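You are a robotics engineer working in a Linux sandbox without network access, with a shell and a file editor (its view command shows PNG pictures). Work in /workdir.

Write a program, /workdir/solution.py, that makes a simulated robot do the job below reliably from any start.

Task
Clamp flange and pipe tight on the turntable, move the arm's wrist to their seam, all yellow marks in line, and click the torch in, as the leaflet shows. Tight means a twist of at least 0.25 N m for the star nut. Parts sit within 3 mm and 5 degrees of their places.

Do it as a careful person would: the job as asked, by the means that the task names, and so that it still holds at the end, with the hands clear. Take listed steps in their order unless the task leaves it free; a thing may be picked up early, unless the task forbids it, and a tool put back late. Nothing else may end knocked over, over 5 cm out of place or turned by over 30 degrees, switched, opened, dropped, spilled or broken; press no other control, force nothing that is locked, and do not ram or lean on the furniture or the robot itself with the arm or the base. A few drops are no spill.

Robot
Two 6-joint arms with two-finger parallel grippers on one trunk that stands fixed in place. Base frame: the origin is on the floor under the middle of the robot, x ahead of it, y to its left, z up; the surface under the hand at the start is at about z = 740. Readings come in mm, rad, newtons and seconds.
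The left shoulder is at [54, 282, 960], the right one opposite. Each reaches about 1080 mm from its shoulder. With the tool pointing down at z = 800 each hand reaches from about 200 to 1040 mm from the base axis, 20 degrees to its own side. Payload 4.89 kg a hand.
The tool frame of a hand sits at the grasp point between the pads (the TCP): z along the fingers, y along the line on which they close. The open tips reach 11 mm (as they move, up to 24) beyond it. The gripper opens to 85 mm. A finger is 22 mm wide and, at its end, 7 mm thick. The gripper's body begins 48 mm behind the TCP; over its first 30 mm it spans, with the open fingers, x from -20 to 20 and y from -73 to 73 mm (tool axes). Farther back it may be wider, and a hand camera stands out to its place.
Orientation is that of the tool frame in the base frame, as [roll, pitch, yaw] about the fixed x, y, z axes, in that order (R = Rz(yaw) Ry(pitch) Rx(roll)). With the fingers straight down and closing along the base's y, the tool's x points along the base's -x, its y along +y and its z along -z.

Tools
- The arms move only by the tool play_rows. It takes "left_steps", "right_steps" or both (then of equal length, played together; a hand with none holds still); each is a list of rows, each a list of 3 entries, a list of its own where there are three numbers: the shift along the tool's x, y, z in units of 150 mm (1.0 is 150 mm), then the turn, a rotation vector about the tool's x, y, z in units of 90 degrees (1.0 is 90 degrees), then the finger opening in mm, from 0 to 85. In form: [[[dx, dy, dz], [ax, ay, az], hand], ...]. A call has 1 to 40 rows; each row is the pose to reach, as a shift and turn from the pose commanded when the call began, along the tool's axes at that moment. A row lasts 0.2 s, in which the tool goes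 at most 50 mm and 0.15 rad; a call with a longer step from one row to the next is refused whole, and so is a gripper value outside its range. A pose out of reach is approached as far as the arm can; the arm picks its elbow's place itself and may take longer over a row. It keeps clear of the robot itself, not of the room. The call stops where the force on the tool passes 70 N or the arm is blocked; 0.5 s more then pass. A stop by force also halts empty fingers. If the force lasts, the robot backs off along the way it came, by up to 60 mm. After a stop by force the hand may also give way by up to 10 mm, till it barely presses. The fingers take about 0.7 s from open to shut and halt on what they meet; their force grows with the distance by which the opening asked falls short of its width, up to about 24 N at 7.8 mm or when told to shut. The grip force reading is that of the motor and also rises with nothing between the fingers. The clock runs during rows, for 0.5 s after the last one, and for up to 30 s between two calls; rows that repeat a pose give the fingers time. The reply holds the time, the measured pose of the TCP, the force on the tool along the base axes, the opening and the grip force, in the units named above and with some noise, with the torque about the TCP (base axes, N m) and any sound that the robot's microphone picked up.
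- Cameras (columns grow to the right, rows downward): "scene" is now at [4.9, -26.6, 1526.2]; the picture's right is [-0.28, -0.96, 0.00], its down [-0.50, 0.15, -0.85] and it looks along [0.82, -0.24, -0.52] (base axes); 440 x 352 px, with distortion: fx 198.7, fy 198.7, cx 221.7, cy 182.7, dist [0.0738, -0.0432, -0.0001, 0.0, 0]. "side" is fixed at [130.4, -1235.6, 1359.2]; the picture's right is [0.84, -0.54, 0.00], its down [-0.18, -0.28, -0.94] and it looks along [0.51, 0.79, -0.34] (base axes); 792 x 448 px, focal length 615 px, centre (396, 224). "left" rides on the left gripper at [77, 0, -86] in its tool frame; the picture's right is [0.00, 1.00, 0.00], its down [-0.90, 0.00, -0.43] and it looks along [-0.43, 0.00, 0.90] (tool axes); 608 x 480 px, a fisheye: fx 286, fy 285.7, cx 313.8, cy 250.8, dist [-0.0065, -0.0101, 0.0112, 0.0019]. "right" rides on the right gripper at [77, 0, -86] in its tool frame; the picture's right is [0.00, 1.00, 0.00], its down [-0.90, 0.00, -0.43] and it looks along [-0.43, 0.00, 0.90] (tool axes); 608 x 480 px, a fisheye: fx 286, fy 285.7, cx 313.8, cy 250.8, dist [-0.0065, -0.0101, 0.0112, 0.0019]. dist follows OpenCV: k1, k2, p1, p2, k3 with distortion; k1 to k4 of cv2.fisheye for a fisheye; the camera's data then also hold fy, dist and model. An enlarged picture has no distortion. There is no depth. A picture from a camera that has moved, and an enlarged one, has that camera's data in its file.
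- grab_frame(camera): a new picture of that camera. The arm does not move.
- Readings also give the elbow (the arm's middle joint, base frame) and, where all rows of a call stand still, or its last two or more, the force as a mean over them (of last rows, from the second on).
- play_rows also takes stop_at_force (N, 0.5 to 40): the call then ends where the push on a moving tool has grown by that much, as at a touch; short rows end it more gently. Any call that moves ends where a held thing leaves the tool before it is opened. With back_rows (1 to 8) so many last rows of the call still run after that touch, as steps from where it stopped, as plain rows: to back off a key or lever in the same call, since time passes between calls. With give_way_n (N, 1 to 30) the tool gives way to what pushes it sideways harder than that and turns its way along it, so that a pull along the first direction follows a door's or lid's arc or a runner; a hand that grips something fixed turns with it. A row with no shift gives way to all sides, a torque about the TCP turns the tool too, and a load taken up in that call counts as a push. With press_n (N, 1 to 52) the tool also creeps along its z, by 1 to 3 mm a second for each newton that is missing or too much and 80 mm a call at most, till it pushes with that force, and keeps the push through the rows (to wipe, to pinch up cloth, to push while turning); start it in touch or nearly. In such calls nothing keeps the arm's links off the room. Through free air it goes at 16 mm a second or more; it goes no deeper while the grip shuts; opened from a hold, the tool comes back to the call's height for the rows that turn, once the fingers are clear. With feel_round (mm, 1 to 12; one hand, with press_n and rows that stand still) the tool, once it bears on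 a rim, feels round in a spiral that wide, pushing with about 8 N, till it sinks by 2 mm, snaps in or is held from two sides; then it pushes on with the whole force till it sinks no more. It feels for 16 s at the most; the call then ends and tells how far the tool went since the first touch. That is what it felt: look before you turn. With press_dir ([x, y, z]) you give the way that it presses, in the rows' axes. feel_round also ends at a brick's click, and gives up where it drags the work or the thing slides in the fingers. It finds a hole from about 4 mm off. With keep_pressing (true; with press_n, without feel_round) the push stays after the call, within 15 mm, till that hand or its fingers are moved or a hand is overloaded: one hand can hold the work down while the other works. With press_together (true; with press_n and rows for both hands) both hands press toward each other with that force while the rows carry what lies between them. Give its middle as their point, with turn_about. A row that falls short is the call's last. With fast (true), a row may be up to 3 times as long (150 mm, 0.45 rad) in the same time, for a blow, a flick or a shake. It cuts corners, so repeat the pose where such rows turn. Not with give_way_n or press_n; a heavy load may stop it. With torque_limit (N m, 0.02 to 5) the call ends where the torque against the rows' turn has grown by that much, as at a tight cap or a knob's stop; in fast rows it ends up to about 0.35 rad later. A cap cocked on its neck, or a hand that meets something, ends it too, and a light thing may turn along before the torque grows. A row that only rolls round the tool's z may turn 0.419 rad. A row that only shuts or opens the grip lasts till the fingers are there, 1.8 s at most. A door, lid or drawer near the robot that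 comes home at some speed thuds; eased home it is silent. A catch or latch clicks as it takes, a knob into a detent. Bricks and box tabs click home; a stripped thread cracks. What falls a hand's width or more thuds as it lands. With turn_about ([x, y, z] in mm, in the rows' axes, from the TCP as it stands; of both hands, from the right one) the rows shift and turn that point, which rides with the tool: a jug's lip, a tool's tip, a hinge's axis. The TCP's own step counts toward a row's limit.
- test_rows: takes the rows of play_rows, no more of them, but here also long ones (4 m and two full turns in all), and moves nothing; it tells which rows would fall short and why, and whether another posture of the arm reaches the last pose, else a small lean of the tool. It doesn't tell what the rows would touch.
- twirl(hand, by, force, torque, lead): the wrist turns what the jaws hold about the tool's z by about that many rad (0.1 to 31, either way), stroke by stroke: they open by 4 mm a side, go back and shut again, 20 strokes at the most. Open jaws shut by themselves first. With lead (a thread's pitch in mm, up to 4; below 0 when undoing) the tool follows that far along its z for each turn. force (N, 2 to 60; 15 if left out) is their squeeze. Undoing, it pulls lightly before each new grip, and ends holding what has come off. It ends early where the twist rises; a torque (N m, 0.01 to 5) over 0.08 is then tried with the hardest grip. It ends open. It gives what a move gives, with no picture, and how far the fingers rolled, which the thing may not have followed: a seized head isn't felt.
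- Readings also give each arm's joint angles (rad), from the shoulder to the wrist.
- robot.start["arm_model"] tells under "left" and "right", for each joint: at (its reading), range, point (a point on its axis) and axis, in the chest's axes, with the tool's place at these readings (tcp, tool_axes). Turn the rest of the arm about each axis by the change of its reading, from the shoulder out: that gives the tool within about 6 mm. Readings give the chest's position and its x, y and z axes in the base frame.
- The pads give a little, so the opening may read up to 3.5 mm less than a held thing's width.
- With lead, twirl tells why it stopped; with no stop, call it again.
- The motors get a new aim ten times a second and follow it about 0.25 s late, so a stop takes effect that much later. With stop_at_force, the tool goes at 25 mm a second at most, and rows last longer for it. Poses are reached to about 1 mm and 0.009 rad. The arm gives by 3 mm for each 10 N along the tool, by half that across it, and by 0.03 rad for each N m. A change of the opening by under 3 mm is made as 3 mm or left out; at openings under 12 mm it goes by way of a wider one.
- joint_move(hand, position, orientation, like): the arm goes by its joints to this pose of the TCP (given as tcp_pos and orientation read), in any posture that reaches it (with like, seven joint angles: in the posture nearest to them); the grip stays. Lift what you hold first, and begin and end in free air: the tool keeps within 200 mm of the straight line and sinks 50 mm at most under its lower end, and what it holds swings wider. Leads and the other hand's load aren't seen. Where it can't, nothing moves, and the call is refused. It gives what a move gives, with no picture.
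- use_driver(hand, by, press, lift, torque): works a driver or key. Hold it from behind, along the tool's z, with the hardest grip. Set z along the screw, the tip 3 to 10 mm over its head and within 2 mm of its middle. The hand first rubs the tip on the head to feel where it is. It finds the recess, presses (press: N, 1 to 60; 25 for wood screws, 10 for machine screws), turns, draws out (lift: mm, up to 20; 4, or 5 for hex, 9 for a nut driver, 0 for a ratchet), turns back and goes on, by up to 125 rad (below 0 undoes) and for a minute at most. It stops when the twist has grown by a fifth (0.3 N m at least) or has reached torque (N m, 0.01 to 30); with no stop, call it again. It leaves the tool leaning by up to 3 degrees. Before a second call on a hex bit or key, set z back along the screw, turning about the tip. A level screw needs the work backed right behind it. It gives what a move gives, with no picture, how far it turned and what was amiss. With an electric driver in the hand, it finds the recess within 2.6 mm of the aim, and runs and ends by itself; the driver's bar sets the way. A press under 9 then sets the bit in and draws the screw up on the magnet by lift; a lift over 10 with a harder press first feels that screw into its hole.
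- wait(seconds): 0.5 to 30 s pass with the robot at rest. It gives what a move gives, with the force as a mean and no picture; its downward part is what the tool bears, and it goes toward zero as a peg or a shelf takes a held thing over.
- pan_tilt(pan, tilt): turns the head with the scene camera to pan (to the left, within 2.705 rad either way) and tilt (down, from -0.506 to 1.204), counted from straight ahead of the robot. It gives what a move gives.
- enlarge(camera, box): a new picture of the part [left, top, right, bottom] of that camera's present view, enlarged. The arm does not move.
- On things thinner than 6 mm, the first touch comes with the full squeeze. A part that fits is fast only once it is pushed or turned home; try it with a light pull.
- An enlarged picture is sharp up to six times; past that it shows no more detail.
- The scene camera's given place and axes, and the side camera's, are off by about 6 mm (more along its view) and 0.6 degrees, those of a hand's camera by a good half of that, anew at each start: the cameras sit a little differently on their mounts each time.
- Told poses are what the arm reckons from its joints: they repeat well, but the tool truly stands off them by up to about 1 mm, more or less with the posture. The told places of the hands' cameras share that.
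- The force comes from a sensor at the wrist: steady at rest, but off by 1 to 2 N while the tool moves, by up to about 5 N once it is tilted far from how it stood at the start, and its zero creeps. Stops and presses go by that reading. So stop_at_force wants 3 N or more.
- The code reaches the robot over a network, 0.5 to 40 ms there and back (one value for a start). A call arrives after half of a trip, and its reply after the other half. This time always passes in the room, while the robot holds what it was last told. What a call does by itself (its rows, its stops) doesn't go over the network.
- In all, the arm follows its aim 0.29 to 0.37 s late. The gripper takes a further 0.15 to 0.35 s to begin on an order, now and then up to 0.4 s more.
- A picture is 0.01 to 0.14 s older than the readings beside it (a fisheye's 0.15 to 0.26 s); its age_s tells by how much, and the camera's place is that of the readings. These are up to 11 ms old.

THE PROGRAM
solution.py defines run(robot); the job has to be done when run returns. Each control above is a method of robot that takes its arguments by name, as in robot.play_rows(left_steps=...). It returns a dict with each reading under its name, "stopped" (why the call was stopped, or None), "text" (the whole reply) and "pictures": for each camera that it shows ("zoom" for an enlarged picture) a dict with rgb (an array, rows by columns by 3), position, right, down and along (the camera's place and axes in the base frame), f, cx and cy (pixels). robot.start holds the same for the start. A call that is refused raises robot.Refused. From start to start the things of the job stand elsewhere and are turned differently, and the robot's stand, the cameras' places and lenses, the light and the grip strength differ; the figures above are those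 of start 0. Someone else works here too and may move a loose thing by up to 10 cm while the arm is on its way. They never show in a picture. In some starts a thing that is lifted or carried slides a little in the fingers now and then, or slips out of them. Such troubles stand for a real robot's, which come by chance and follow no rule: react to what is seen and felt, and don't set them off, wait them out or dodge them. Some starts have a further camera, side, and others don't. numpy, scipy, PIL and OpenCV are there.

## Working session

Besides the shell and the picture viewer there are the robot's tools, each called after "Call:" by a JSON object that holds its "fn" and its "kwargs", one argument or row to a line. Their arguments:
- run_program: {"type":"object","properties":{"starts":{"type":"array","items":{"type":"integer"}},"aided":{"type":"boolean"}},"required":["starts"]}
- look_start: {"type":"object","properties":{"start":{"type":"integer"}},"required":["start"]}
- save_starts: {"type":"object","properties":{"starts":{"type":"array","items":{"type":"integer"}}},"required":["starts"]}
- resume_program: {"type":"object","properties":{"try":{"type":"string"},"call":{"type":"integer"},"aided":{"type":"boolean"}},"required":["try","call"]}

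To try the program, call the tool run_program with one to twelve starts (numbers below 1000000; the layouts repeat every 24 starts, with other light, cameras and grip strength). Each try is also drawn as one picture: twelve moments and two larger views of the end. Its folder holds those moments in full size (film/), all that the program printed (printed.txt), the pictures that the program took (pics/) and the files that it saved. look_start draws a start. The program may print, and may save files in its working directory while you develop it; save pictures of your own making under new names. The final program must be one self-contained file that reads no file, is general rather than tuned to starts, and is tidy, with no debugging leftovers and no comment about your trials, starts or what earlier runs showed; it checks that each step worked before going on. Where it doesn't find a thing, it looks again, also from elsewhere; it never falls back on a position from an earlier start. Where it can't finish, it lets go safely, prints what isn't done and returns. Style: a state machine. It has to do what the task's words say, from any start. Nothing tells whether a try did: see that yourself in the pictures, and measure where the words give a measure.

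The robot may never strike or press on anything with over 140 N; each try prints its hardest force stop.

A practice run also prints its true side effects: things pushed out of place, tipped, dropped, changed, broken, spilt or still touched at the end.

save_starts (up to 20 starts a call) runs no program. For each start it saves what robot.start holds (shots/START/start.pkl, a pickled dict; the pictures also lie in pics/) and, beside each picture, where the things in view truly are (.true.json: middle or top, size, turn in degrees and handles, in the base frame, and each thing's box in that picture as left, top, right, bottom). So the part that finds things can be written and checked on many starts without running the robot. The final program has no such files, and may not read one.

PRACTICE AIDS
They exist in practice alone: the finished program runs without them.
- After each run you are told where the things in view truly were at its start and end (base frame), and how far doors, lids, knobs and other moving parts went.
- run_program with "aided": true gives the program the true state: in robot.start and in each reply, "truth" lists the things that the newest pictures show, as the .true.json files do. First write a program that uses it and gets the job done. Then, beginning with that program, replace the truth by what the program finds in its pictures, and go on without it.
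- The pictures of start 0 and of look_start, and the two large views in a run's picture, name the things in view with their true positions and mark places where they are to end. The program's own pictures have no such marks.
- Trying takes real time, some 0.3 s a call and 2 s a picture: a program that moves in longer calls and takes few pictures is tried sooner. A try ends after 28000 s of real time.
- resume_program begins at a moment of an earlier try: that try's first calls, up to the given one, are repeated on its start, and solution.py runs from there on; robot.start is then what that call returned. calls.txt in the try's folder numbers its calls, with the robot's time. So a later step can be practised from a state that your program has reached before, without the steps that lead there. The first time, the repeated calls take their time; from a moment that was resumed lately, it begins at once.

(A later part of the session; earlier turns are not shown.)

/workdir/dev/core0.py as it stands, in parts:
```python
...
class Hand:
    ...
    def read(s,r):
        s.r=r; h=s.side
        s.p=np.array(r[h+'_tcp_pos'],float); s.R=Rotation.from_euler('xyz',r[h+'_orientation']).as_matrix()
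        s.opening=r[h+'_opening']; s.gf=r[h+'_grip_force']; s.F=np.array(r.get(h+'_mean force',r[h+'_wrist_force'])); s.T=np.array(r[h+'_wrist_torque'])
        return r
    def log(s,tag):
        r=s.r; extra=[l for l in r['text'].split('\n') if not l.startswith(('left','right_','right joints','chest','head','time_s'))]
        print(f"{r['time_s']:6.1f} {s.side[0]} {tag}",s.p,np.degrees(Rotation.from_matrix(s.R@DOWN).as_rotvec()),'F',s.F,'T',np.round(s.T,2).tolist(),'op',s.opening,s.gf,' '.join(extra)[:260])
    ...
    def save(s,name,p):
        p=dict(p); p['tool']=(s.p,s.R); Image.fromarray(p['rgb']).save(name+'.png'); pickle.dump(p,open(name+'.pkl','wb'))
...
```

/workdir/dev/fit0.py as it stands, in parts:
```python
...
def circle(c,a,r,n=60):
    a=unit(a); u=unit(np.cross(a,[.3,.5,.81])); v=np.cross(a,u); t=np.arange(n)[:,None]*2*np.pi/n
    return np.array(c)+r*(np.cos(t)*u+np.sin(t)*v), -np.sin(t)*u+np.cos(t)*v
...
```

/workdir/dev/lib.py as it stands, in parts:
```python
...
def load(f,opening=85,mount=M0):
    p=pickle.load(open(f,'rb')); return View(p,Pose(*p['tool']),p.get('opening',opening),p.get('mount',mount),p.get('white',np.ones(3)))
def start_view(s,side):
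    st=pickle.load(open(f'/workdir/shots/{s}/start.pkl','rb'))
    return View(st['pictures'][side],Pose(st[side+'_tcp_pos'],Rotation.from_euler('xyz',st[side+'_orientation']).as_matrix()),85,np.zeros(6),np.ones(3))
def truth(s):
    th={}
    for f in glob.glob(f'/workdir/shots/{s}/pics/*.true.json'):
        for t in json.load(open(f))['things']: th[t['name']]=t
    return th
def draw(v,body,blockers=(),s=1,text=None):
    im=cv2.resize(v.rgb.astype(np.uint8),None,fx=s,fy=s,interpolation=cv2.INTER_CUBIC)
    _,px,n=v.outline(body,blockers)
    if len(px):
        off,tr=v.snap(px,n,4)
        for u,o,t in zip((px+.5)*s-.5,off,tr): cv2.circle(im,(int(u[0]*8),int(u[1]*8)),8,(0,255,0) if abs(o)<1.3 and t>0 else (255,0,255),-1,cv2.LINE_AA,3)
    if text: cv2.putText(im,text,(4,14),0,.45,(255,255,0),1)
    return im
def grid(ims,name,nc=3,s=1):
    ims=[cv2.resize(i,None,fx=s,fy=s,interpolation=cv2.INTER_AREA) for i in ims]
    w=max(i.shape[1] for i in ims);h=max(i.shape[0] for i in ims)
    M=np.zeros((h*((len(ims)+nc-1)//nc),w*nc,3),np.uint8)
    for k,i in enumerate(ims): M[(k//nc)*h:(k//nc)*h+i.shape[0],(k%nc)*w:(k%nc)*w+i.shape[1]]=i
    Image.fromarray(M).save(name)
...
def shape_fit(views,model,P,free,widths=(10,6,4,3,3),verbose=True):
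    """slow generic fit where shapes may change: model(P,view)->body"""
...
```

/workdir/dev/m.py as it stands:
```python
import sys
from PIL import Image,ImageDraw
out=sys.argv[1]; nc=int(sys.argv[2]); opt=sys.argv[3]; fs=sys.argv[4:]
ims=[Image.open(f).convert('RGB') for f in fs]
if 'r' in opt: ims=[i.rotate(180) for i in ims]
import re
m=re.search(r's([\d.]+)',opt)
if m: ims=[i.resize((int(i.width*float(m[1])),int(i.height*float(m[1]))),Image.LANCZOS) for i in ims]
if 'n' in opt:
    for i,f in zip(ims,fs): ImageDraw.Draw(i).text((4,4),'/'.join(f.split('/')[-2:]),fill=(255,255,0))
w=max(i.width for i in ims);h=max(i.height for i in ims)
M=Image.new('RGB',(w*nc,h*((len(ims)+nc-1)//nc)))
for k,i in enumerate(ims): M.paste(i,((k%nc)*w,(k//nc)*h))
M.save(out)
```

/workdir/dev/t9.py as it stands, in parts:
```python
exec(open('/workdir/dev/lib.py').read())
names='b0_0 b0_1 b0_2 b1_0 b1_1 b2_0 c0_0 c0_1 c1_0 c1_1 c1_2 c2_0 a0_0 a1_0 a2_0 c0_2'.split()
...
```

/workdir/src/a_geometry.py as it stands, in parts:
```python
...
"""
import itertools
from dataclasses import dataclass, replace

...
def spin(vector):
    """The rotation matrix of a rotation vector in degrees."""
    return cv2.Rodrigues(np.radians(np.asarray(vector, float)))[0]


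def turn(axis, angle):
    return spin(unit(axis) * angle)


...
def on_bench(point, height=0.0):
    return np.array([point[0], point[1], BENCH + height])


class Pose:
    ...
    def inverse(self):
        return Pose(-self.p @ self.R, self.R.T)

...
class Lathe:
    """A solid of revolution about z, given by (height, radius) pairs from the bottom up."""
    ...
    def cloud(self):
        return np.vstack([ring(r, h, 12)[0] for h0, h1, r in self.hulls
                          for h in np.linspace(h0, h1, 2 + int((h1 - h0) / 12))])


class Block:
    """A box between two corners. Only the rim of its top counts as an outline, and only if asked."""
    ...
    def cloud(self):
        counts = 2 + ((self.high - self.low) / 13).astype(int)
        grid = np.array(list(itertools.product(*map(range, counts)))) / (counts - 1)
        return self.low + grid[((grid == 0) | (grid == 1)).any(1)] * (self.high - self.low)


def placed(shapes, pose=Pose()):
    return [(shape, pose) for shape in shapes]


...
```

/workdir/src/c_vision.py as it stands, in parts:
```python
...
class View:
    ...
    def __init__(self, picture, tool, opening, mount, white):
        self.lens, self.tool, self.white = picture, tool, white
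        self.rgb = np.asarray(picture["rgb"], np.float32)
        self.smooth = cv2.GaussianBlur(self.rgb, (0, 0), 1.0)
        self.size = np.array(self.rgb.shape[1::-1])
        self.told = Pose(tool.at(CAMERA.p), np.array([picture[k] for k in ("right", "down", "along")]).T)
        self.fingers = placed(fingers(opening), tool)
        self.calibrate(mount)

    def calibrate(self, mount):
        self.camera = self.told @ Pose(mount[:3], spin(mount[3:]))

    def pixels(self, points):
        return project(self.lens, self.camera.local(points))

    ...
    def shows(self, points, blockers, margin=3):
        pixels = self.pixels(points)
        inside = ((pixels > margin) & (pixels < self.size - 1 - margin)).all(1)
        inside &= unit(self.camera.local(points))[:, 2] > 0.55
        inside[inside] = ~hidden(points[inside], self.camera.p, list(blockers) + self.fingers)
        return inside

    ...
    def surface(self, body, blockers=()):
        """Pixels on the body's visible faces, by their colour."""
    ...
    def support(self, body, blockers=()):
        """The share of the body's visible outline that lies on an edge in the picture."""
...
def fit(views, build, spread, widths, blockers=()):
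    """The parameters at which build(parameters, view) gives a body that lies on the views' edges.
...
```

View /workdir/my/a.png

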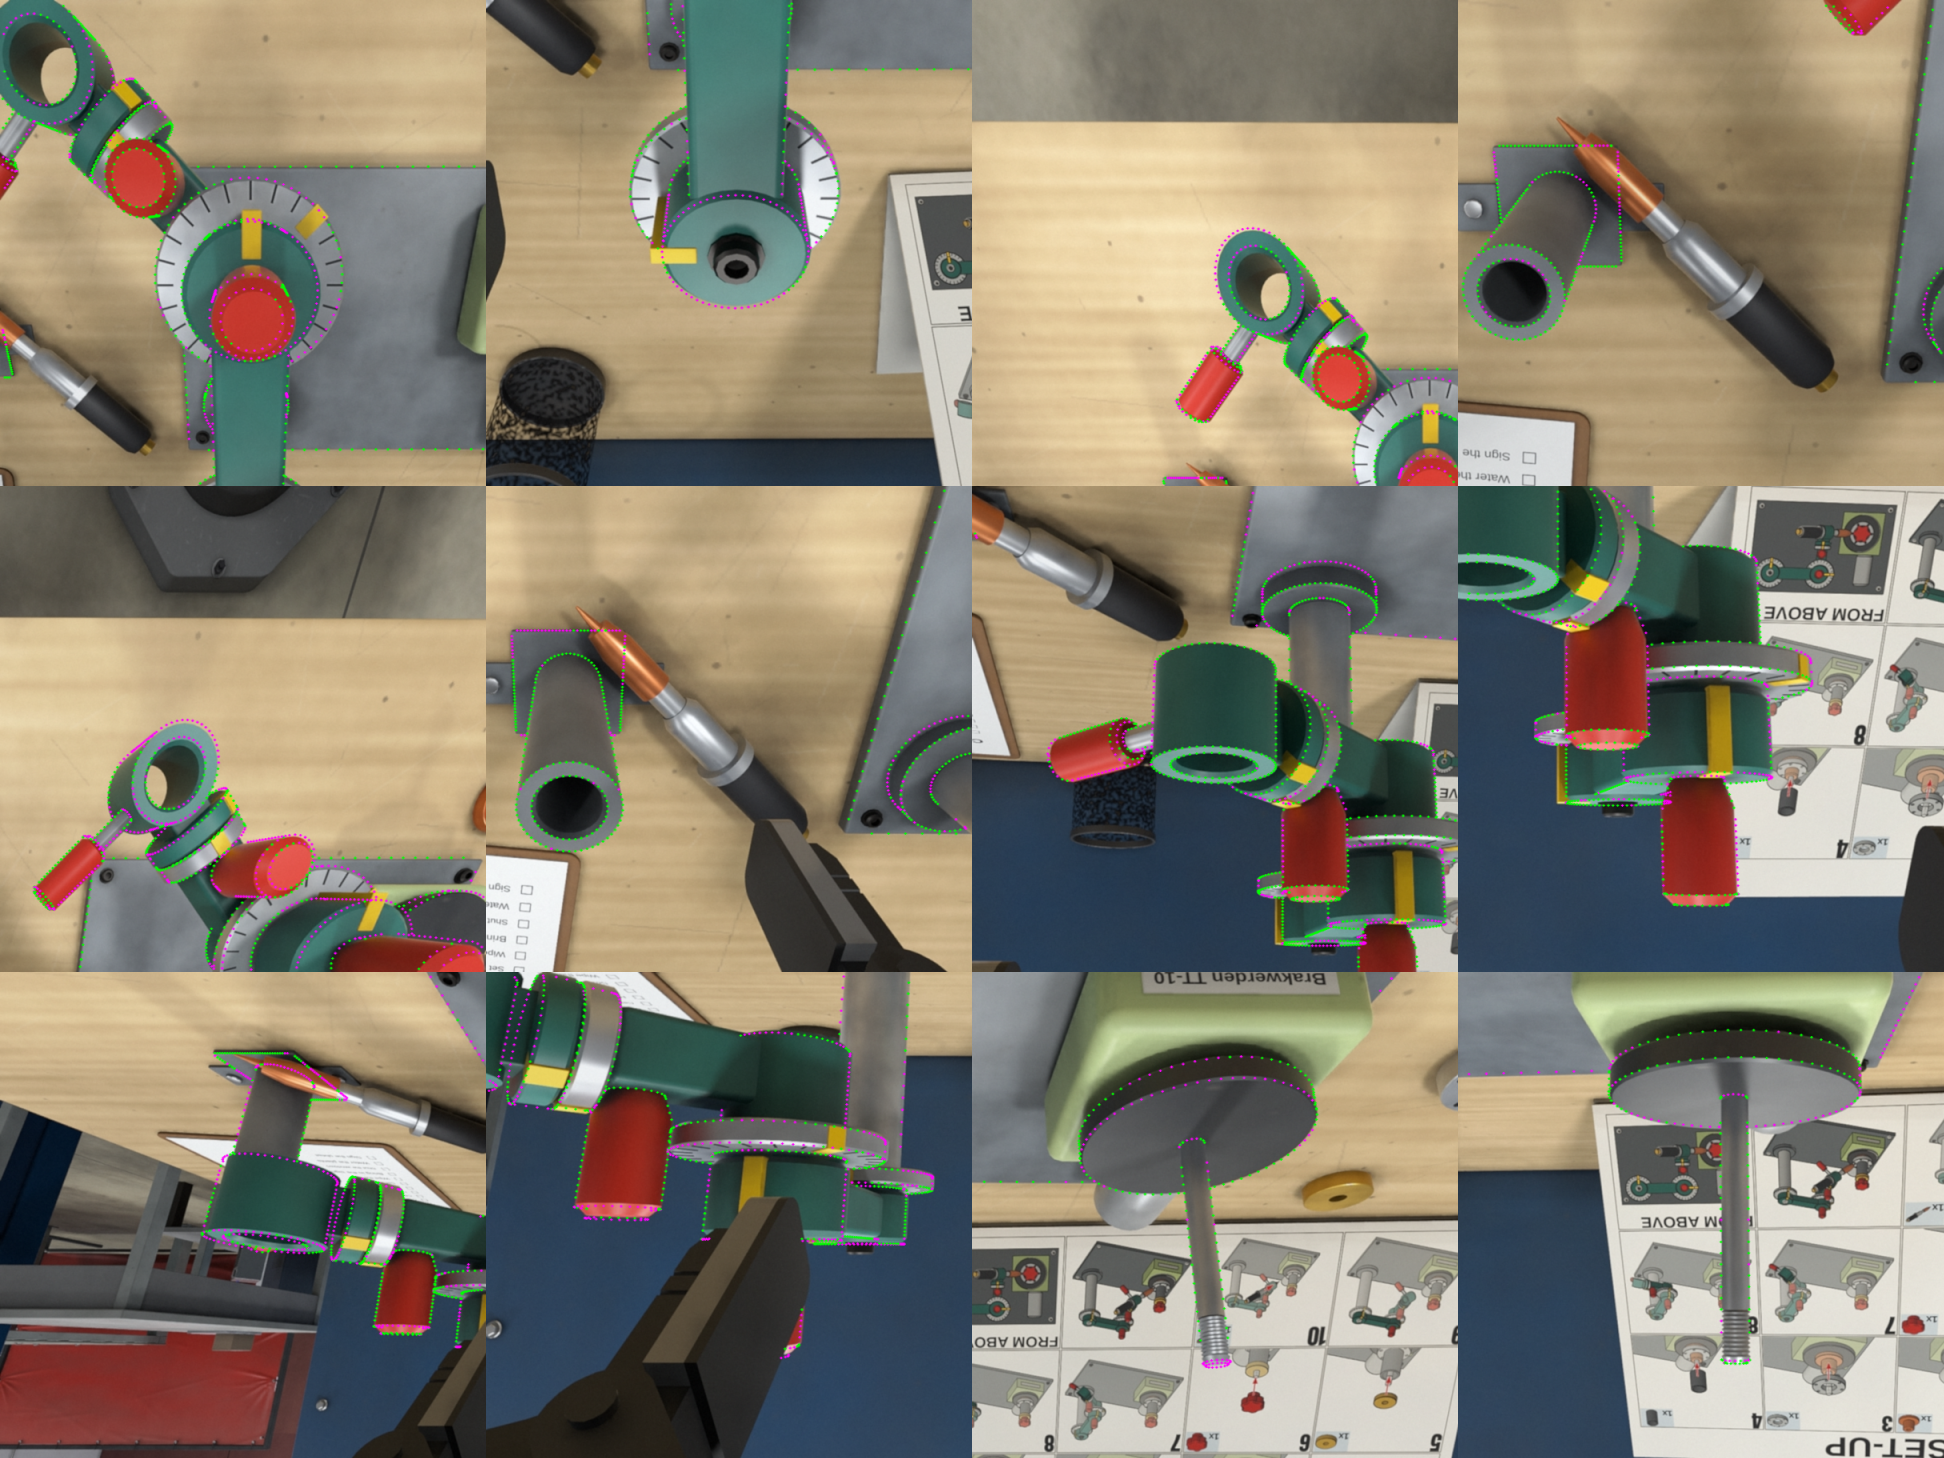

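```bash
cd /workdir && python dev/m.py my/a.png 4 ns0.8 runs/005_start0/d0_*.png runs/005_start0/d1_*.png runs/007_start0/m0.png; ls runs/007_start0 runs/004_start0/*.pkl
```

```text
runs/004_start0/z01.pkl
runs/004_start0/z02.pkl
runs/004_start0/z03.pkl
runs/004_start0/z04.pkl
runs/004_start0/z05.pkl
runs/004_start0/z06.pkl
runs/004_start0/z07.pkl
runs/004_start0/z08.pkl
runs/004_start0/z09.pkl
runs/004_start0/z10.pkl
runs/004_start0/z11.pkl
runs/004_start0/z12.pkl

runs/007_start0:
calls.txt
film
film.png
m0.pkl
m0.png
m1.pkl
m1.png
pics
printed.txt
solution.py
```

View /workdir/my/a.png

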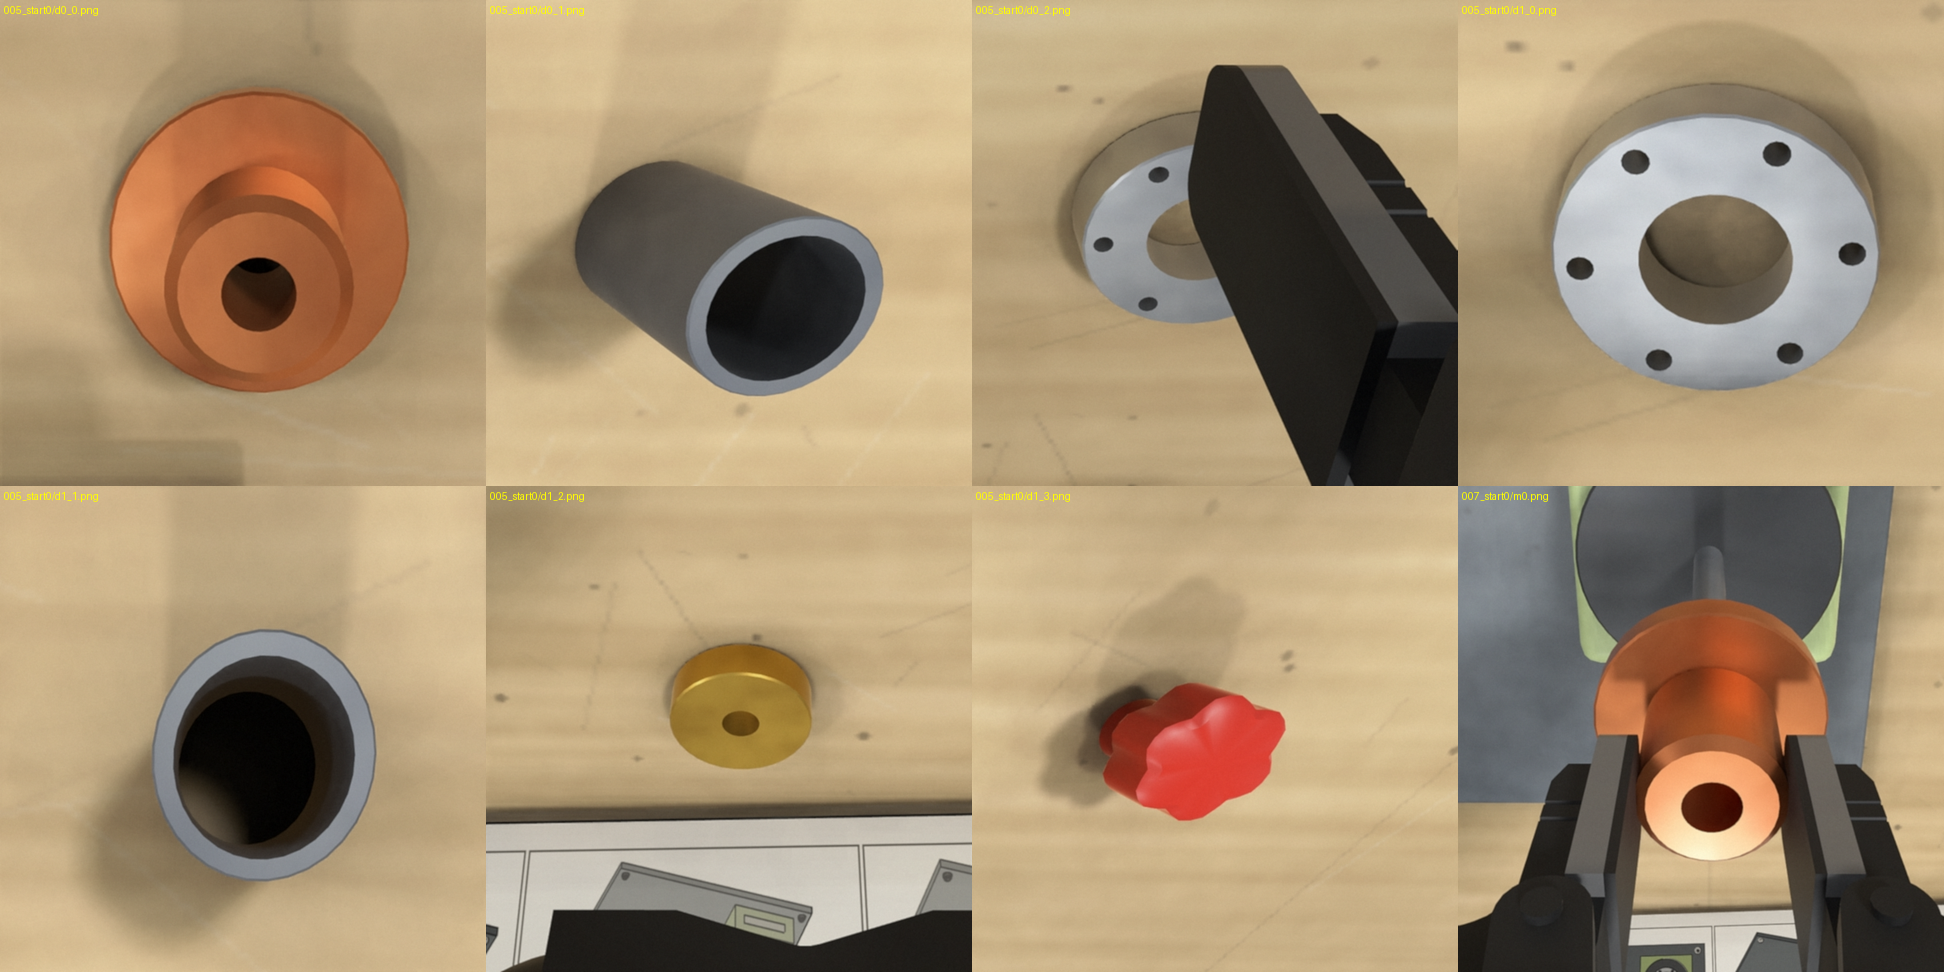

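```bash
cd /workdir && grep -a "^{'name" runs/007_start0/printed.txt runs/008_start0/printed.txt | cut -c1-200; cat > dev/t10.py <<'EOF'
exec(open('/workdir/dev/lib.py').read())
vs=[load('runs/005_start0/d1_3.pkl'),load('runs/008_start0/star 0.pkl',38.8)]
print(vs[1].tool.p, vs[1].tool.z)
def model(P,v):
    i=vs.index(v)
    sh=[Lathe('red',[(0,P['hr']),(P['h0'],P['hr'])]),Lathe('red',[(P['h0'],P['r']),(P['h1'],P['r']),(30,P['r1'])],lobes=P['l'])]
    return placed(sh,Pose([P[f'x{i}'],P[f'y{i}'],P[f'z{i}']],turn(Z,P[f'a{i}'])))
best=[]
P=dict(hr=11,h0=14,h1=28,r=20,r1=18,l=3,x0=796,y0=250,z0=740,a0=-110,x1=vs[1].tool.p[0],y1=vs[1].tool.p[1],z1=vs[1].tool.p[2]-26.9,a1=0)
for a in range(0,60,10):
    Q=shape_fit(vs,model,dict(P,a0=a,a1=a),['x0','y0','a0','x1','y1','a1'],(20,12,8,4)); best.append((Q,[v.support(model(Q,v)) for v in vs]))
for i in(0,1):
    Q=max(best,key=lambda b:b[1][i])[0]; P.update({k:Q[k] for k in Q if k in(f'x{i}',f'y{i}',f'a{i}')})
P=shape_fit(vs,model,P,[k for k in P if k not in('z0',)],(12,8,6,4,3))
grid([draw(v,model(P,v),s=1.5) for v in vs],'my/a.png',2)
EOF
python dev/t10.py
```

```text
runs/007_start0/printed.txt:{'name': 'copper mandrel', 'centre': [705.0, -52.0, 788.0], 'size': [48.0, 48.0, 36.0], 'yaw': -99.0, 'tilt': 0, 'foot_top_z': [770.0, 806.0]}
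runs/007_start0/printed.txt:{'name': 'copper mandrel', 'centre': [820.0, -130.0, 923.0], 'size': [48.0, 48.0, 36.0], 'yaw': -99.0, 'tilt': 0, 'foot_top_z': [905.0, 941.0]}
runs/007_start0/printed.txt:{'name': 'copper mandrel', 'centre': [821.0, -130.0, 923.0], 'size': [48.0, 48.0, 36.0], 'yaw': -101.0, 'tilt': 4, 'foot_top_z': [904.0, 943.0]}
runs/008_start0/printed.txt:{'name': 'copper mandrel', 'centre': [820.0, -130.0, 825.0], 'size': [48.0, 48.0, 36.0], 'yaw': -99.0, 'tilt': 0, 'foot_top_z': [807.0, 843.0]}
runs/008_start0/printed.txt:{'name': 'steel flange', 'centre': [851.0, 42.0, 811.0], 'size': [58.0, 58.0, 12.0], 'yaw': 94.0, 'tilt': 0, 'foot_top_z': [805.0, 817.0]}
runs/008_start0/printed.txt:{'name': 'steel flange', 'centre': [824.0, -90.0, 903.0], 'size': [58.0, 58.0, 12.0], 'yaw': 96.0, 'tilt': 5, 'foot_top_z': [894.0, 912.0]}
runs/008_start0/printed.txt:{'name': 'steel flange', 'centre': [790.0, 40.0, 746.0], 'size': [58.0, 58.0, 12.0], 'yaw': -134.0, 'tilt': 0, 'foot_top_z': [740.0, 752.0]}
runs/008_start0/printed.txt:{'name': 'pipe stub', 'centre': [718.0, 57.0, 830.0], 'size': [34.0, 34.0, 50.0], 'yaw': -52.0, 'tilt': 0, 'foot_top_z': [805.0, 855.0]}
runs/008_start0/printed.txt:{'name': 'pipe stub', 'centre': [820.0, -130.0, 930.0], 'size': [34.0, 34.0, 50.0], 'yaw': -52.0, 'tilt': 0, 'foot_top_z': [905.0, 955.0]}
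runs/008_start0/printed.txt:{'name': 'pipe stub', 'centre': [820.0, -130.0, 840.0], 'size': [34.0, 34.0, 50.0], 'yaw': -54.0, 'tilt': 0, 'foot_top_z': [815.0, 865.0]}
runs/008_start0/printed.txt:{'name': 'brass clamp washer', 'centre': [982.0, 38.0, 809.0], 'size': [40.0, 40.0, 10.0], 'yaw': -174.0, 'tilt': 0, 'foot_top_z': [804.0, 814.0]}
runs/008_start0/printed.txt:{'name': 'brass clamp washer', 'centre': [719.0, 1.0, 745.0], 'size': [40.0, 40.0, 10.0], 'yaw': 175.0, 'tilt': 0, 'foot_top_z': [740.0, 750.0]}
runs/008_start0/printed.txt:{'name': 'star nut', 'centre': [796.0, 250.0, 821.0], 'size': [40.0, 40.0, 30.0], 'yaw': -110.0, 'tilt': 0, 'foot_top_z': [805.0, 836.0]}
runs/008_start0/printed.txt:{'name': 'star nut', 'centre': [720.0, 90.0, 755.0], 'size': [40.0, 40.0, 30.0], 'yaw': -111.0, 'tilt': 0, 'foot_top_z': [740.0, 770.0]}
runs/008_start0/printed.txt:{'name': 'brass clamp washer', 'centre': [719.0, 0.0, 811.0], 'size': [40.0, 40.0, 10.0], 'yaw': 175.0, 'tilt': 0, 'foot_top_z': [806.0, 816.0]}
runs/008_start0/printed.txt:{'name': 'brass clamp washer', 'centre': [821.0, -130.0, 910.0], 'size': [40.0, 40.0, 10.0], 'yaw': 175.0, 'tilt': 0, 'foot_top_z': [905.0, 915.0]}
runs/008_start0/printed.txt:{'name': 'brass clamp washer', 'centre': [820.0, -130.0, 870.0], 'size': [40.0, 40.0, 10.0], 'yaw': 174.0, 'tilt': 0, 'foot_top_z': [865.0, 875.0]}
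runs/008_start0/printed.txt:{'name': 'star nut', 'centre': [720.0, 90.0, 820.0], 'size': [40.0, 40.0, 30.0], 'yaw': -110.0, 'tilt': 0, 'foot_top_z': [805.0, 835.0]}
runs/008_start0/printed.txt:{'name': 'star nut', 'centre': [821.0, -131.0, 920.0], 'size': [40.0, 40.0, 30.0], 'yaw': -110.0, 'tilt': 0, 'foot_top_z': [904.0, 935.0]}
runs/008_start0/printed.txt:{'name': 'star nut', 'centre': [820.0, -130.0, 911.0], 'size': [40.0, 40.0, 30.0], 'yaw': -110.0, 'tilt': 0, 'foot_top_z': [896.0, 926.0]}
[ 819.9 -130.5  931.8] [-0.  0. -1.]
{'x0': 796.8, 'y0': 250.77, 'a0': 9.05, 'x1': 821.4, 'y1': -130.15, 'a1': 7.92} [0.37, 0.36]
{'x0': 796.75, 'y0': 250.77, 'a0': 8.91, 'x1': 821.4, 'y1': -130.14, 'a1': 7.97} [0.38, 0.34]
{'x0': 796.79, 'y0': 250.75, 'a0': 9.1, 'x1': 821.42, 'y1': -130.31, 'a1': 7.92} [0.38, 0.33]
{'x0': 796.73, 'y0': 250.77, 'a0': 8.78, 'x1': 821.41, 'y1': -130.36, 'a1': 8.11} [0.39, 0.37]
{'x0': 796.59, 'y0': 250.46, 'a0': 23.62, 'x1': 819.77, 'y1': -130.96, 'a1': 46.2} [0.21, 0.23]
{'x0': 796.81, 'y0': 250.76, 'a0': 69.03, 'x1': 821.41, 'y1': -130.14, 'a1': 67.82} [0.39, 0.36]
{'hr': 10.8, 'h0': 14.82, 'h1': 27.77, 'r': 20.96, 'r1': 18.4, 'l': 3.52, 'x0': 796.85, 'y0': 250.56, 'a0': 9.78, 'x1': 821.17, 'y1': -130.4, 'z1': 905.1, 'a1': 9.63} [0.7, 0.73]
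```

View /workdir/my/a.png

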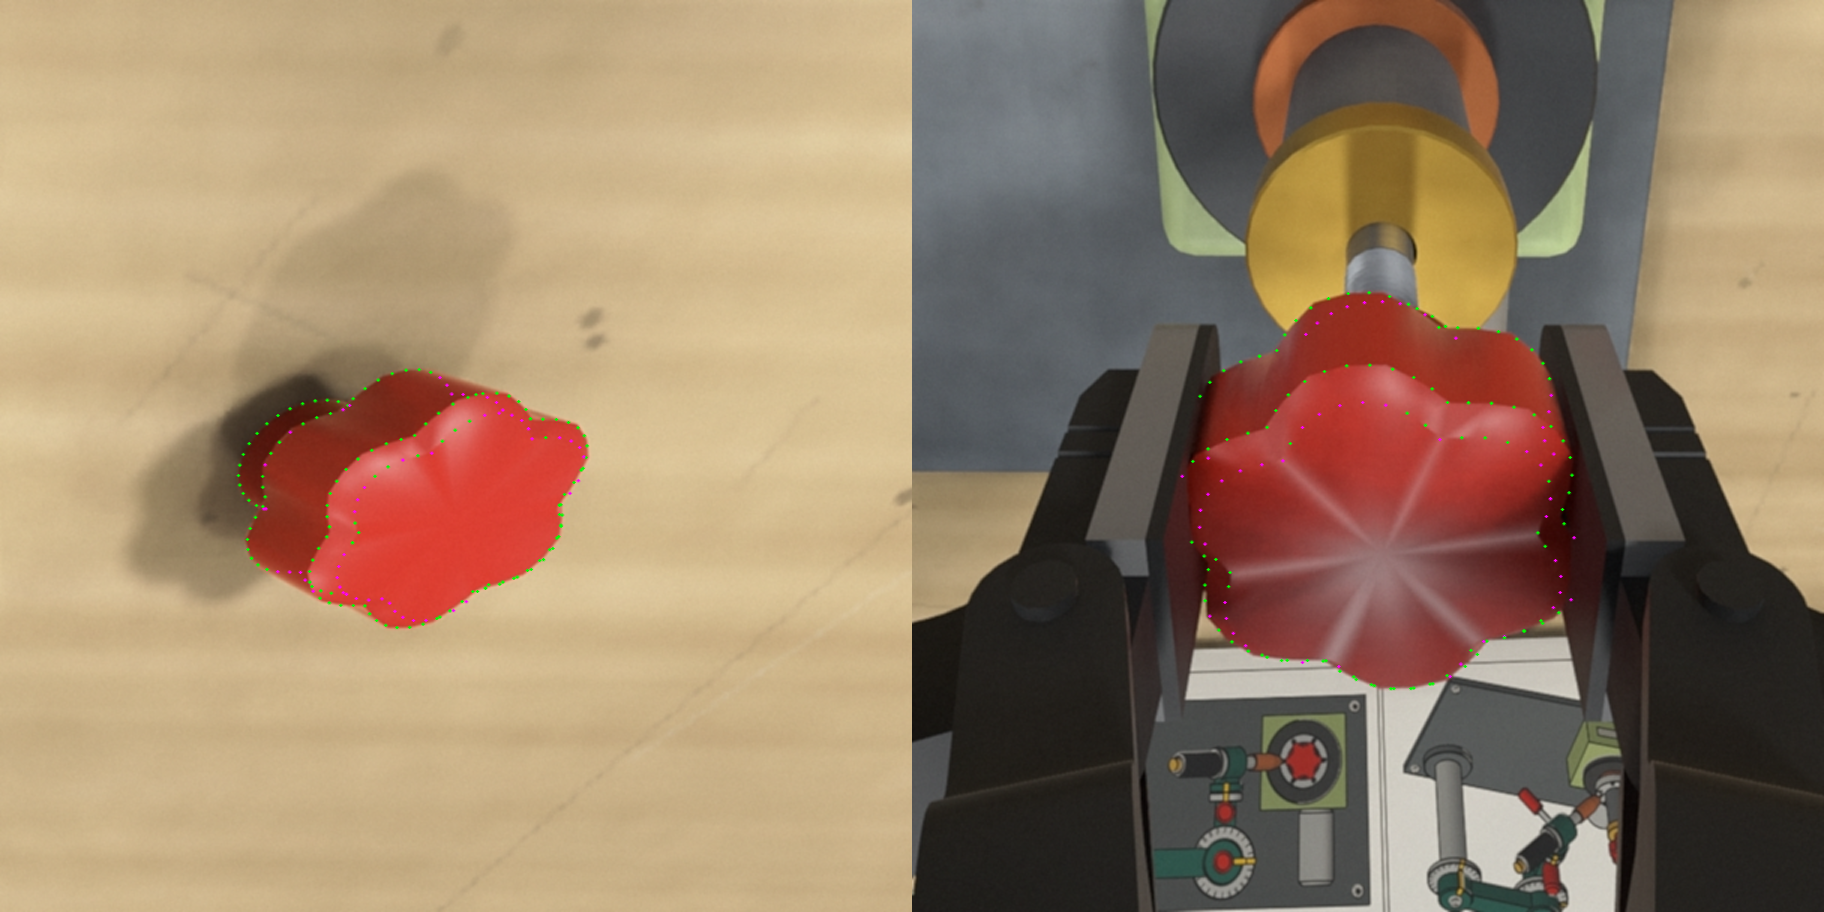

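```bash
cd /workdir && cat > src/b_models.py <<'EOF'
# ---------------------------------------------------------------------------- the hand

CAMERA = Pose([76.7, 0, -86], np.array([[0, 1, 0], [-0.9026, 0, -0.4305], [-0.4305, 0, 0.9026]]).T)
HOUSING = [Block(None, (-28, 28), (-50, 50), (-100, -80)),
           Block(None, (66, 102), (-14, 14), (-128, -88)),
           Block(None, (-57, -25), (-20, 20), (-128, -83)),
           Lathe(None, [(-300, 60), (-190, 60), (-190, 42), (-100, 42)])]


def tip_reach(opening):
    """How far the finger tips stand beyond the TCP."""
    return np.interp(opening, [0, 15, 27, 40, 58, 70, 85], [24.4, 24.7, 24, 22.7, 19.7, 16.5, 11.2])


@functools.lru_cache(maxsize=None)
def fingers(opening):
    tip, half = tip_reach(opening), opening / 2
    shapes = [Block(None, (-21, 21), (-63 - opening / 8, 63 + opening / 8), (-90, -47))]
    for side in (1, -1):
        shapes += [Block(None, (-11, 11), (side * half, side * (half + 8)), (tip - 18, tip)),
                   Block(None, (-11, 11), (side * half, side * (half + 13)), (tip - 38, tip - 18)),
                   Block(None, (-20, 20), (side * (half + 1), side * min(half + 34, 73)), (-48, tip - 38))]
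    return shapes


@functools.lru_cache(maxsize=None)
def hand_cloud(opening):
    return cloud(placed(fingers(opening) + HOUSING))


# ---------------------------------------------------------------------------- the loose things

@dataclass(frozen=True, eq=False)
class Thing:
    """A loose thing. Its z axis points up when it is in place; the torch's points to its tail."""
    name: str
    shapes: list
    width: float            # across the place where it is gripped
    grip: float             # how far along its axis the finger tips (the torch: the pads) go
    seat: float = 0.0       # its height on the turntable
    guide: float = 0.0      # the height of the top of what it slides onto


STUD_TOP = 160.5
MANDREL = Thing("mandrel", [Lathe("copper", [(0, 24), (8, 24), (8, 13.35), (34, 13.35), (36, 11.35)], [5.25])],
                width=26.7, grip=25, seat=67, guide=STUD_TOP)
FLANGE = Thing("flange", [Lathe("steel", [(0, 29), (11.6, 29), (12, 28.6)], [13.65])],
               width=58, grip=2, seat=75, guide=103)
PIPE = Thing("pipe", [Lathe("iron", [(0, 16.85), (50, 16.85)], [13.65])],
             width=33.7, grip=24, seat=87, guide=103)
WASHER = Thing("washer", [Lathe("brass", [(0, 20), (10, 20)], [5.25])],
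               width=40, grip=2, seat=137, guide=STUD_TOP)
NUT = Thing("star nut", [Lathe("red", [(15, 21), (27.7, 21), (30, 18.4)], lobes=3.5),
                         Lathe("red", [(0, 10.9), (15, 10.9)], [5])],
            width=39.5, grip=5, seat=147, guide=STUD_TOP)
TORCH = Thing("torch", [Lathe("copper", [(-115, 0.6), (-100, 2.5), (-100, 6.1), (-86, 8.95), (-56, 8.95)]),
                        Lathe("steel", [(-56, 7.05), (-40, 7.05), (-40, 8), (-34, 11), (0, 11), (0, 15.95), (7.1, 15.95)]),
                        Lathe("black", [(7.1, 13.45), (62, 13.45), (70, 10.2)]),
                        Lathe("brass", [(70, 6.8), (76, 6.8)])],
              width=26.9, grip=26)
PARTS = [MANDREL, FLANGE, PIPE, WASHER, NUT]


# ---------------------------------------------------------------------------- the rig

PLATE = Block("plate", (-170, 45), (-50, 285), (0, 8), outlined=True)
COLUMN = Lathe(None, [(8, 34), (21, 34), (21, 18), (180.5, 18), (180.5, 35.5), (187.3, 35.5)])
DRIVE = [Block("green", (-50, 50), (-50, 50), (8, 54)), Block(None, (50, 125), (-21, 21), (8, 52))]
TURNTABLE = Lathe(None, [(58.5, 44.8), (67, 44.8), (67, 4.85), (STUD_TOP - 1, 4.85), (STUD_TOP, 4)])
HUB = Lathe("teal", [(188, 22), (215, 22)])
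UPPER_LINK = Block("teal", (0, 120), (-14, 14), (191, 213))
ELBOW = [Lathe("teal", [(148, 20.5), (180.5, 20.5)]), Lathe(None, [(180.5, 35.5), (187.3, 35.5)]),
         Block("teal", (0, 60), (-11, 11), (150, 172))]
WRIST_DIAL = [Lathe(None, [(-40.5, 18), (-32, 18)]), Lathe("teal", [(-32, 18), (-22, 18)])]
SOCKET = Lathe("teal", [(-15, 18), (15, 18)], [12.6])
HANDLE_STEM = Lathe(None, [(18, 3.5), (36, 3.5)])
UPPER_KNOB = Lathe("red", [(215, 8), (224, 11), (249.3, 11), (252.3, 8)])
FORE_KNOB = Lathe("red", [(172, 8), (181, 11), (207, 11), (210, 8)])
WRIST_KNOB = Lathe("red", [(36, 6.5), (37.5, 8), (68.5, 8), (70, 6.5)])
STAND = [Lathe("iron", [(4, 18), (122, 18)], [12.8]), Block("plate", (-30, 30), (-30, 30), (0, 4), outlined=True),
         Block(None, (-12, 12), (-52, 52), (0, 7))]
BENCH_TOP = np.array([[-345, -480], [390, 780]])      # its corners, from the rig's column


@dataclass(frozen=True, eq=False)
class Joint:
    name: str
    index: int
    goal: float             # where its yellow marks are in line
    knob: Lathe
    width: float
    grip: float             # how far along the knob's axis it is gripped


WRIST = Joint("wrist", 2, 45, WRIST_KNOB, width=16, grip=54)
FOREARM = Joint("forearm", 1, 90, FORE_KNOB, width=22, grip=192)
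UPPER_ARM = Joint("upper arm", 0, 0, UPPER_KNOB, width=22, grip=230)
JOINTS = [UPPER_ARM, FOREARM, WRIST]
DETENTS = [range(-15, 106, 15), range(15, 121, 15), range(0, 61, 15)]


class Rig:
    """The turntable and the teaching arm, with the origin on the bench under the column."""

    def __init__(self, base, angles):
        self.base, self.angles = base, np.array(angles, float)
        self.stud = base @ Pose([-100, 210, 0])
        self.upper = base @ Pose(R=turn(Z, 90 + angles[0]))
        self.fore = self.upper @ Pose([120, 0, 0], turn(Z, angles[1]))
        self.socket = self.fore @ Pose([100, 0, 161], turn(X, -angles[2]))
        self.knobs = [self.upper @ Pose([120, 0, 0]), self.fore @ Pose([48.2, 0, 0]),
                      self.socket @ Pose(R=turn(X, -90))]
        self.hinges = [(base.p, base.z), (self.fore.p, base.z), (self.socket.p, -self.socket.x)]

    def changed(self, shift=np.zeros(3), yaw=0.0, bends=np.zeros(3)):
        return Rig(Pose(self.base.p + shift, turn(Z, yaw) @ self.base.R), self.angles + bends)

    def bent(self, joint, angle):
        return self.changed(bends=np.eye(3)[joint.index] * (angle - self.angles[joint.index]))

    def fixed(self):
        return placed([PLATE, COLUMN], self.base) + placed([TURNTABLE, *DRIVE], self.stud)

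    def arm(self):
        return (placed([HUB, UPPER_LINK], self.upper) + placed([HUB, *ELBOW], self.fore)
                + placed(WRIST_DIAL, self.socket @ Pose(R=turn(Y, 90)))
                + [(SOCKET, self.socket), (HANDLE_STEM, self.knobs[2])]
                + [(joint.knob, pose) for joint, pose in zip(JOINTS, self.knobs)])

    def body(self):
        return self.fixed() + self.arm()


EOF
sed -i 's/^import itertools/import functools\nimport itertools/; s/from dataclasses import dataclass, replace/from dataclasses import dataclass/' src/a_geometry.py
sed -i 's/placed(fingers(opening), tool)/placed(fingers(round(opening)), tool)/' src/c_vision.py
cat >> dev/lib.py <<'EOF'
NAMES={'copper mandrel':MANDREL,'steel flange':FLANGE,'pipe stub':PIPE,'brass clamp washer':WASHER,'star nut':NUT,'teaching torch':TORCH}
def true_pose(t):
    if t['name']=='teaching torch':
        R=turn(Z,t['yaw']+90)@turn(Y,90); return Pose(np.array(t['centre'])+R[:,2]*19.5,R)
    return Pose(on_bench(t['centre']),turn(Z,t['yaw']))
def true_rig(th): return Rig(Pose(on_bench(th['upper arm']['pivot'])),[90,45,0])
EOF
cat > dev/t11.py <<'EOF'
exec(open('/workdir/dev/lib.py').read())
from collections import defaultdict
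D=defaultdict(list); ims=[]
def feat(rgb,w): l=np.log((rgb+8)/(w+8)); return np.c_[l[:,0]-l[:,1],l[:,2]-l[:,1],l.mean(1)]
for s in range(20):
    th=truth(s); rig=true_rig(th)
    things=[placed(NAMES[n].shapes,true_pose(t)) for n,t in th.items() if n in NAMES]
    for side in('left','right'):
        v=start_view(s,side); body=rig.body()+placed(STAND,rig.base@Pose([-50,-220,0]))+sum(things,[])
        def build(x,view):
            T=v.told@Pose(x[:3],spin(x[3:])).inverse()@v.told.inverse(); return [(sh,T@p) for sh,p in body]
        x=fit([v],build,[3,3,3,.4,.4,.4],(6,4,3,2)); v.calibrate(x)
        g=np.array([[a,b,740.] for a in range(660,1000,20) for b in range(-650,300,20)]); g=g[v.shows(g,body)]; u=v.pixels(g).round().astype(int); c=v.smooth[u[:,1],u[:,0]]; w=np.median(c,0)
        D['wood'].append(feat(c,w))
        if side=='right': print(s,x,w,round(v.support(body),2))
        for b in things+[rig.body(),placed(STAND,rig.base@Pose([-50,-220,0]))]:
            for col,u in v.surface(b,body).items():
                u=u.round().astype(int); D[col+('_t' if len(b)==4 else '_r' if len(b)>4 or len(b)==3 else '')].append(feat(v.rgb[u[:,1],u[:,0]],w))
        if s<6 and side=='right': ims.append(draw(v,body))
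grid(ims,'my/b.png',3)
im=np.full((900,1800,3),255,np.uint8); cols=dict(wood=(200,170,100),copper=(255,120,0),copper_t=(200,80,0),steel=(0,200,255),steel_t=(0,120,255),iron=(90,90,90),iron_r=(120,90,120),brass=(220,220,0),red=(255,0,0),red_r=(255,0,120),teal_r=(0,130,110),green_r=(0,255,0),plate_r=(0,0,255),black_t=(0,0,0),brass_t=(160,160,0))
for k,a in D.items():
    a=np.vstack(a); print(f'{k:9s}',len(a),'med',np.median(a,0),'10%',np.percentile(a,10,0),'90%',np.percentile(a,90,0))
    for q in a[np.random.permutation(len(a))[:500]]:
        cv2.circle(im,(int(400+q[0]*280),int(450-q[1]*380)),2,cols[k],-1); cv2.circle(im,(int(1300+(q[0]-q[1])*200),int(200-q[2]*280)),2,cols[k],-1)
Image.fromarray(im).save('my/a.png')
EOF
time python dev/t11.py
```

```text
0 [-0.51 -0.48 -0.38 -0.01  0.02 -0.08] [198.1  174.54 134.5 ] 0.69
1 [ 1.84 -0.51 -4.37  0.23  0.14  0.05] [230.07 208.84 165.31] 0.79
2 [ 5.55 -2.27 -1.97  0.02  0.23  0.33] [254.28 232.64 179.52] 0.67
3 [-1.11 -3.5  -3.72 -0.03  0.03  0.02] [247.07 214.37 166.13] 0.73
4 [ 2.7  -2.65  1.47  0.32  0.05 -0.14] [254.19 242.3  185.94] 0.67
5 [ 0.92  0.   -0.23 -0.42  0.11  0.14] [219.51 195.83 150.48] 0.69
6 [-0.07 -3.83 -3.22  0.09 -0.39 -0.  ] [232.04 216.69 173.57] 0.78
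7 [-0.36  1.14  3.85  0.14 -0.44  0.31] [225.35 207.56 168.26] 0.78
8 [ 3.5   4.09  0.47 -0.2   0.13  0.03] [234.21 205.71 162.68] 0.7
9 [ 1.02 -0.11  0.67  0.42  0.29  0.27] [230.42 199.31 151.68] 0.69
10 [ 1.75 -0.05  0.65 -0.08  0.05 -0.07] [239.37 206.41 153.42] 0.68
11 [ 1.18  2.11 -1.42 -0.48 -0.24  0.12] [237.1  205.45 158.02] 0.7
12 [ 0.27 -0.23 -2.54  0.08 -0.07  0.2 ] [180.7  176.27 139.54] 0.67
13 [-1.29 -0.39 -0.33  0.05  0.27  0.49] [233.52 208.22 162.65] 0.72
14 [ 2.79  2.04 -3.74 -0.2   0.1   0.38] [228.58 218.5  179.8 ] 0.66
15 [-2.58 -1.03 -2.58 -0.05  0.01  0.1 ] [254.42 242.03 189.03] 0.67
16 [-0.47  1.44 -2.02 -0.1  -0.07  0.12] [244.76 219.75 168.22] 0.72
17 [ 0.34  2.13 -2.93  0.07 -0.2  -0.12] [245.89 215.57 164.63] 0.78
18 [-1.01 -0.84 -4.83 -0.39  0.31  0.14] [253.14 220.81 168.25] 0.69
19 [ 1.86  2.51 -1.8  -0.08 -0.31 -0.1 ] [254.05 250.46 200.09] 0.67
wood      18342 med [-0.  0. -0.] 10% [-0.04 -0.02 -0.15] 90% [0.03 0.04 0.07]
copper    1190 med [ 0.44 -0.25 -0.67] 10% [ 0.23 -0.48 -0.95] 90% [ 0.62 -0.11 -0.22]
steel     659 med [-0.09  0.25 -0.19] 10% [-0.13  0.02 -0.53] 90% [0.03 0.27 0.11]
iron      1031 med [-0.03  0.15 -0.72] 10% [-0.08  0.05 -1.  ] 90% [ 0.05  0.23 -0.2 ]
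brass     512 med [ 0.1  -0.5  -0.41] 10% [ 0.05 -0.63 -0.85] 90% [ 0.21 -0.4  -0.17]
red       737 med [ 0.8   0.05 -0.61] 10% [ 0.55 -0.16 -1.19] 90% [ 0.99  0.15 -0.41]
copper_t  785 med [ 0.01  0.01 -0.23] 10% [-0.12 -0.09 -0.92] 90% [0.08 0.27 0.01]
steel_t   743 med [-0.04  0.16 -0.27] 10% [-0.11  0.   -0.71] 90% [0.05 0.26 0.05]
black_t   788 med [ 0.01  0.01 -0.19] 10% [-0.08 -0.04 -1.1 ] 90% [0.12 0.23 0.03]
plate_r   420 med [-0.12  0.26 -0.39] 10% [-0.16  0.19 -0.57] 90% [-0.04  0.28 -0.2 ]
green_r   234 med [-0.16 -0.02 -0.22] 10% [-0.19 -0.05 -0.56] 90% [-0.09  0.08 -0.01]
brass_t   143 med [ 0.    0.03 -0.04] 10% [-0.05 -0.28 -0.74] 90% [0.11 0.09 0.05]
teal_r    1545 med [-0.4   0.11 -0.95] 10% [-0.58 -0.04 -1.25] 90% [-0.16  0.19 -0.39]
red_r     1200 med [ 0.72  0.06 -0.94] 10% [ 0.34 -0.09 -1.24] 90% [ 1.04  0.18 -0.31]
iron_r    839 med [-0.07  0.19 -0.83] 10% [-0.13  0.08 -1.15] 90% [ 0.05  0.25 -0.39]
real	0m8.865s
user	0m8.883s
sys	0m0.124s
```

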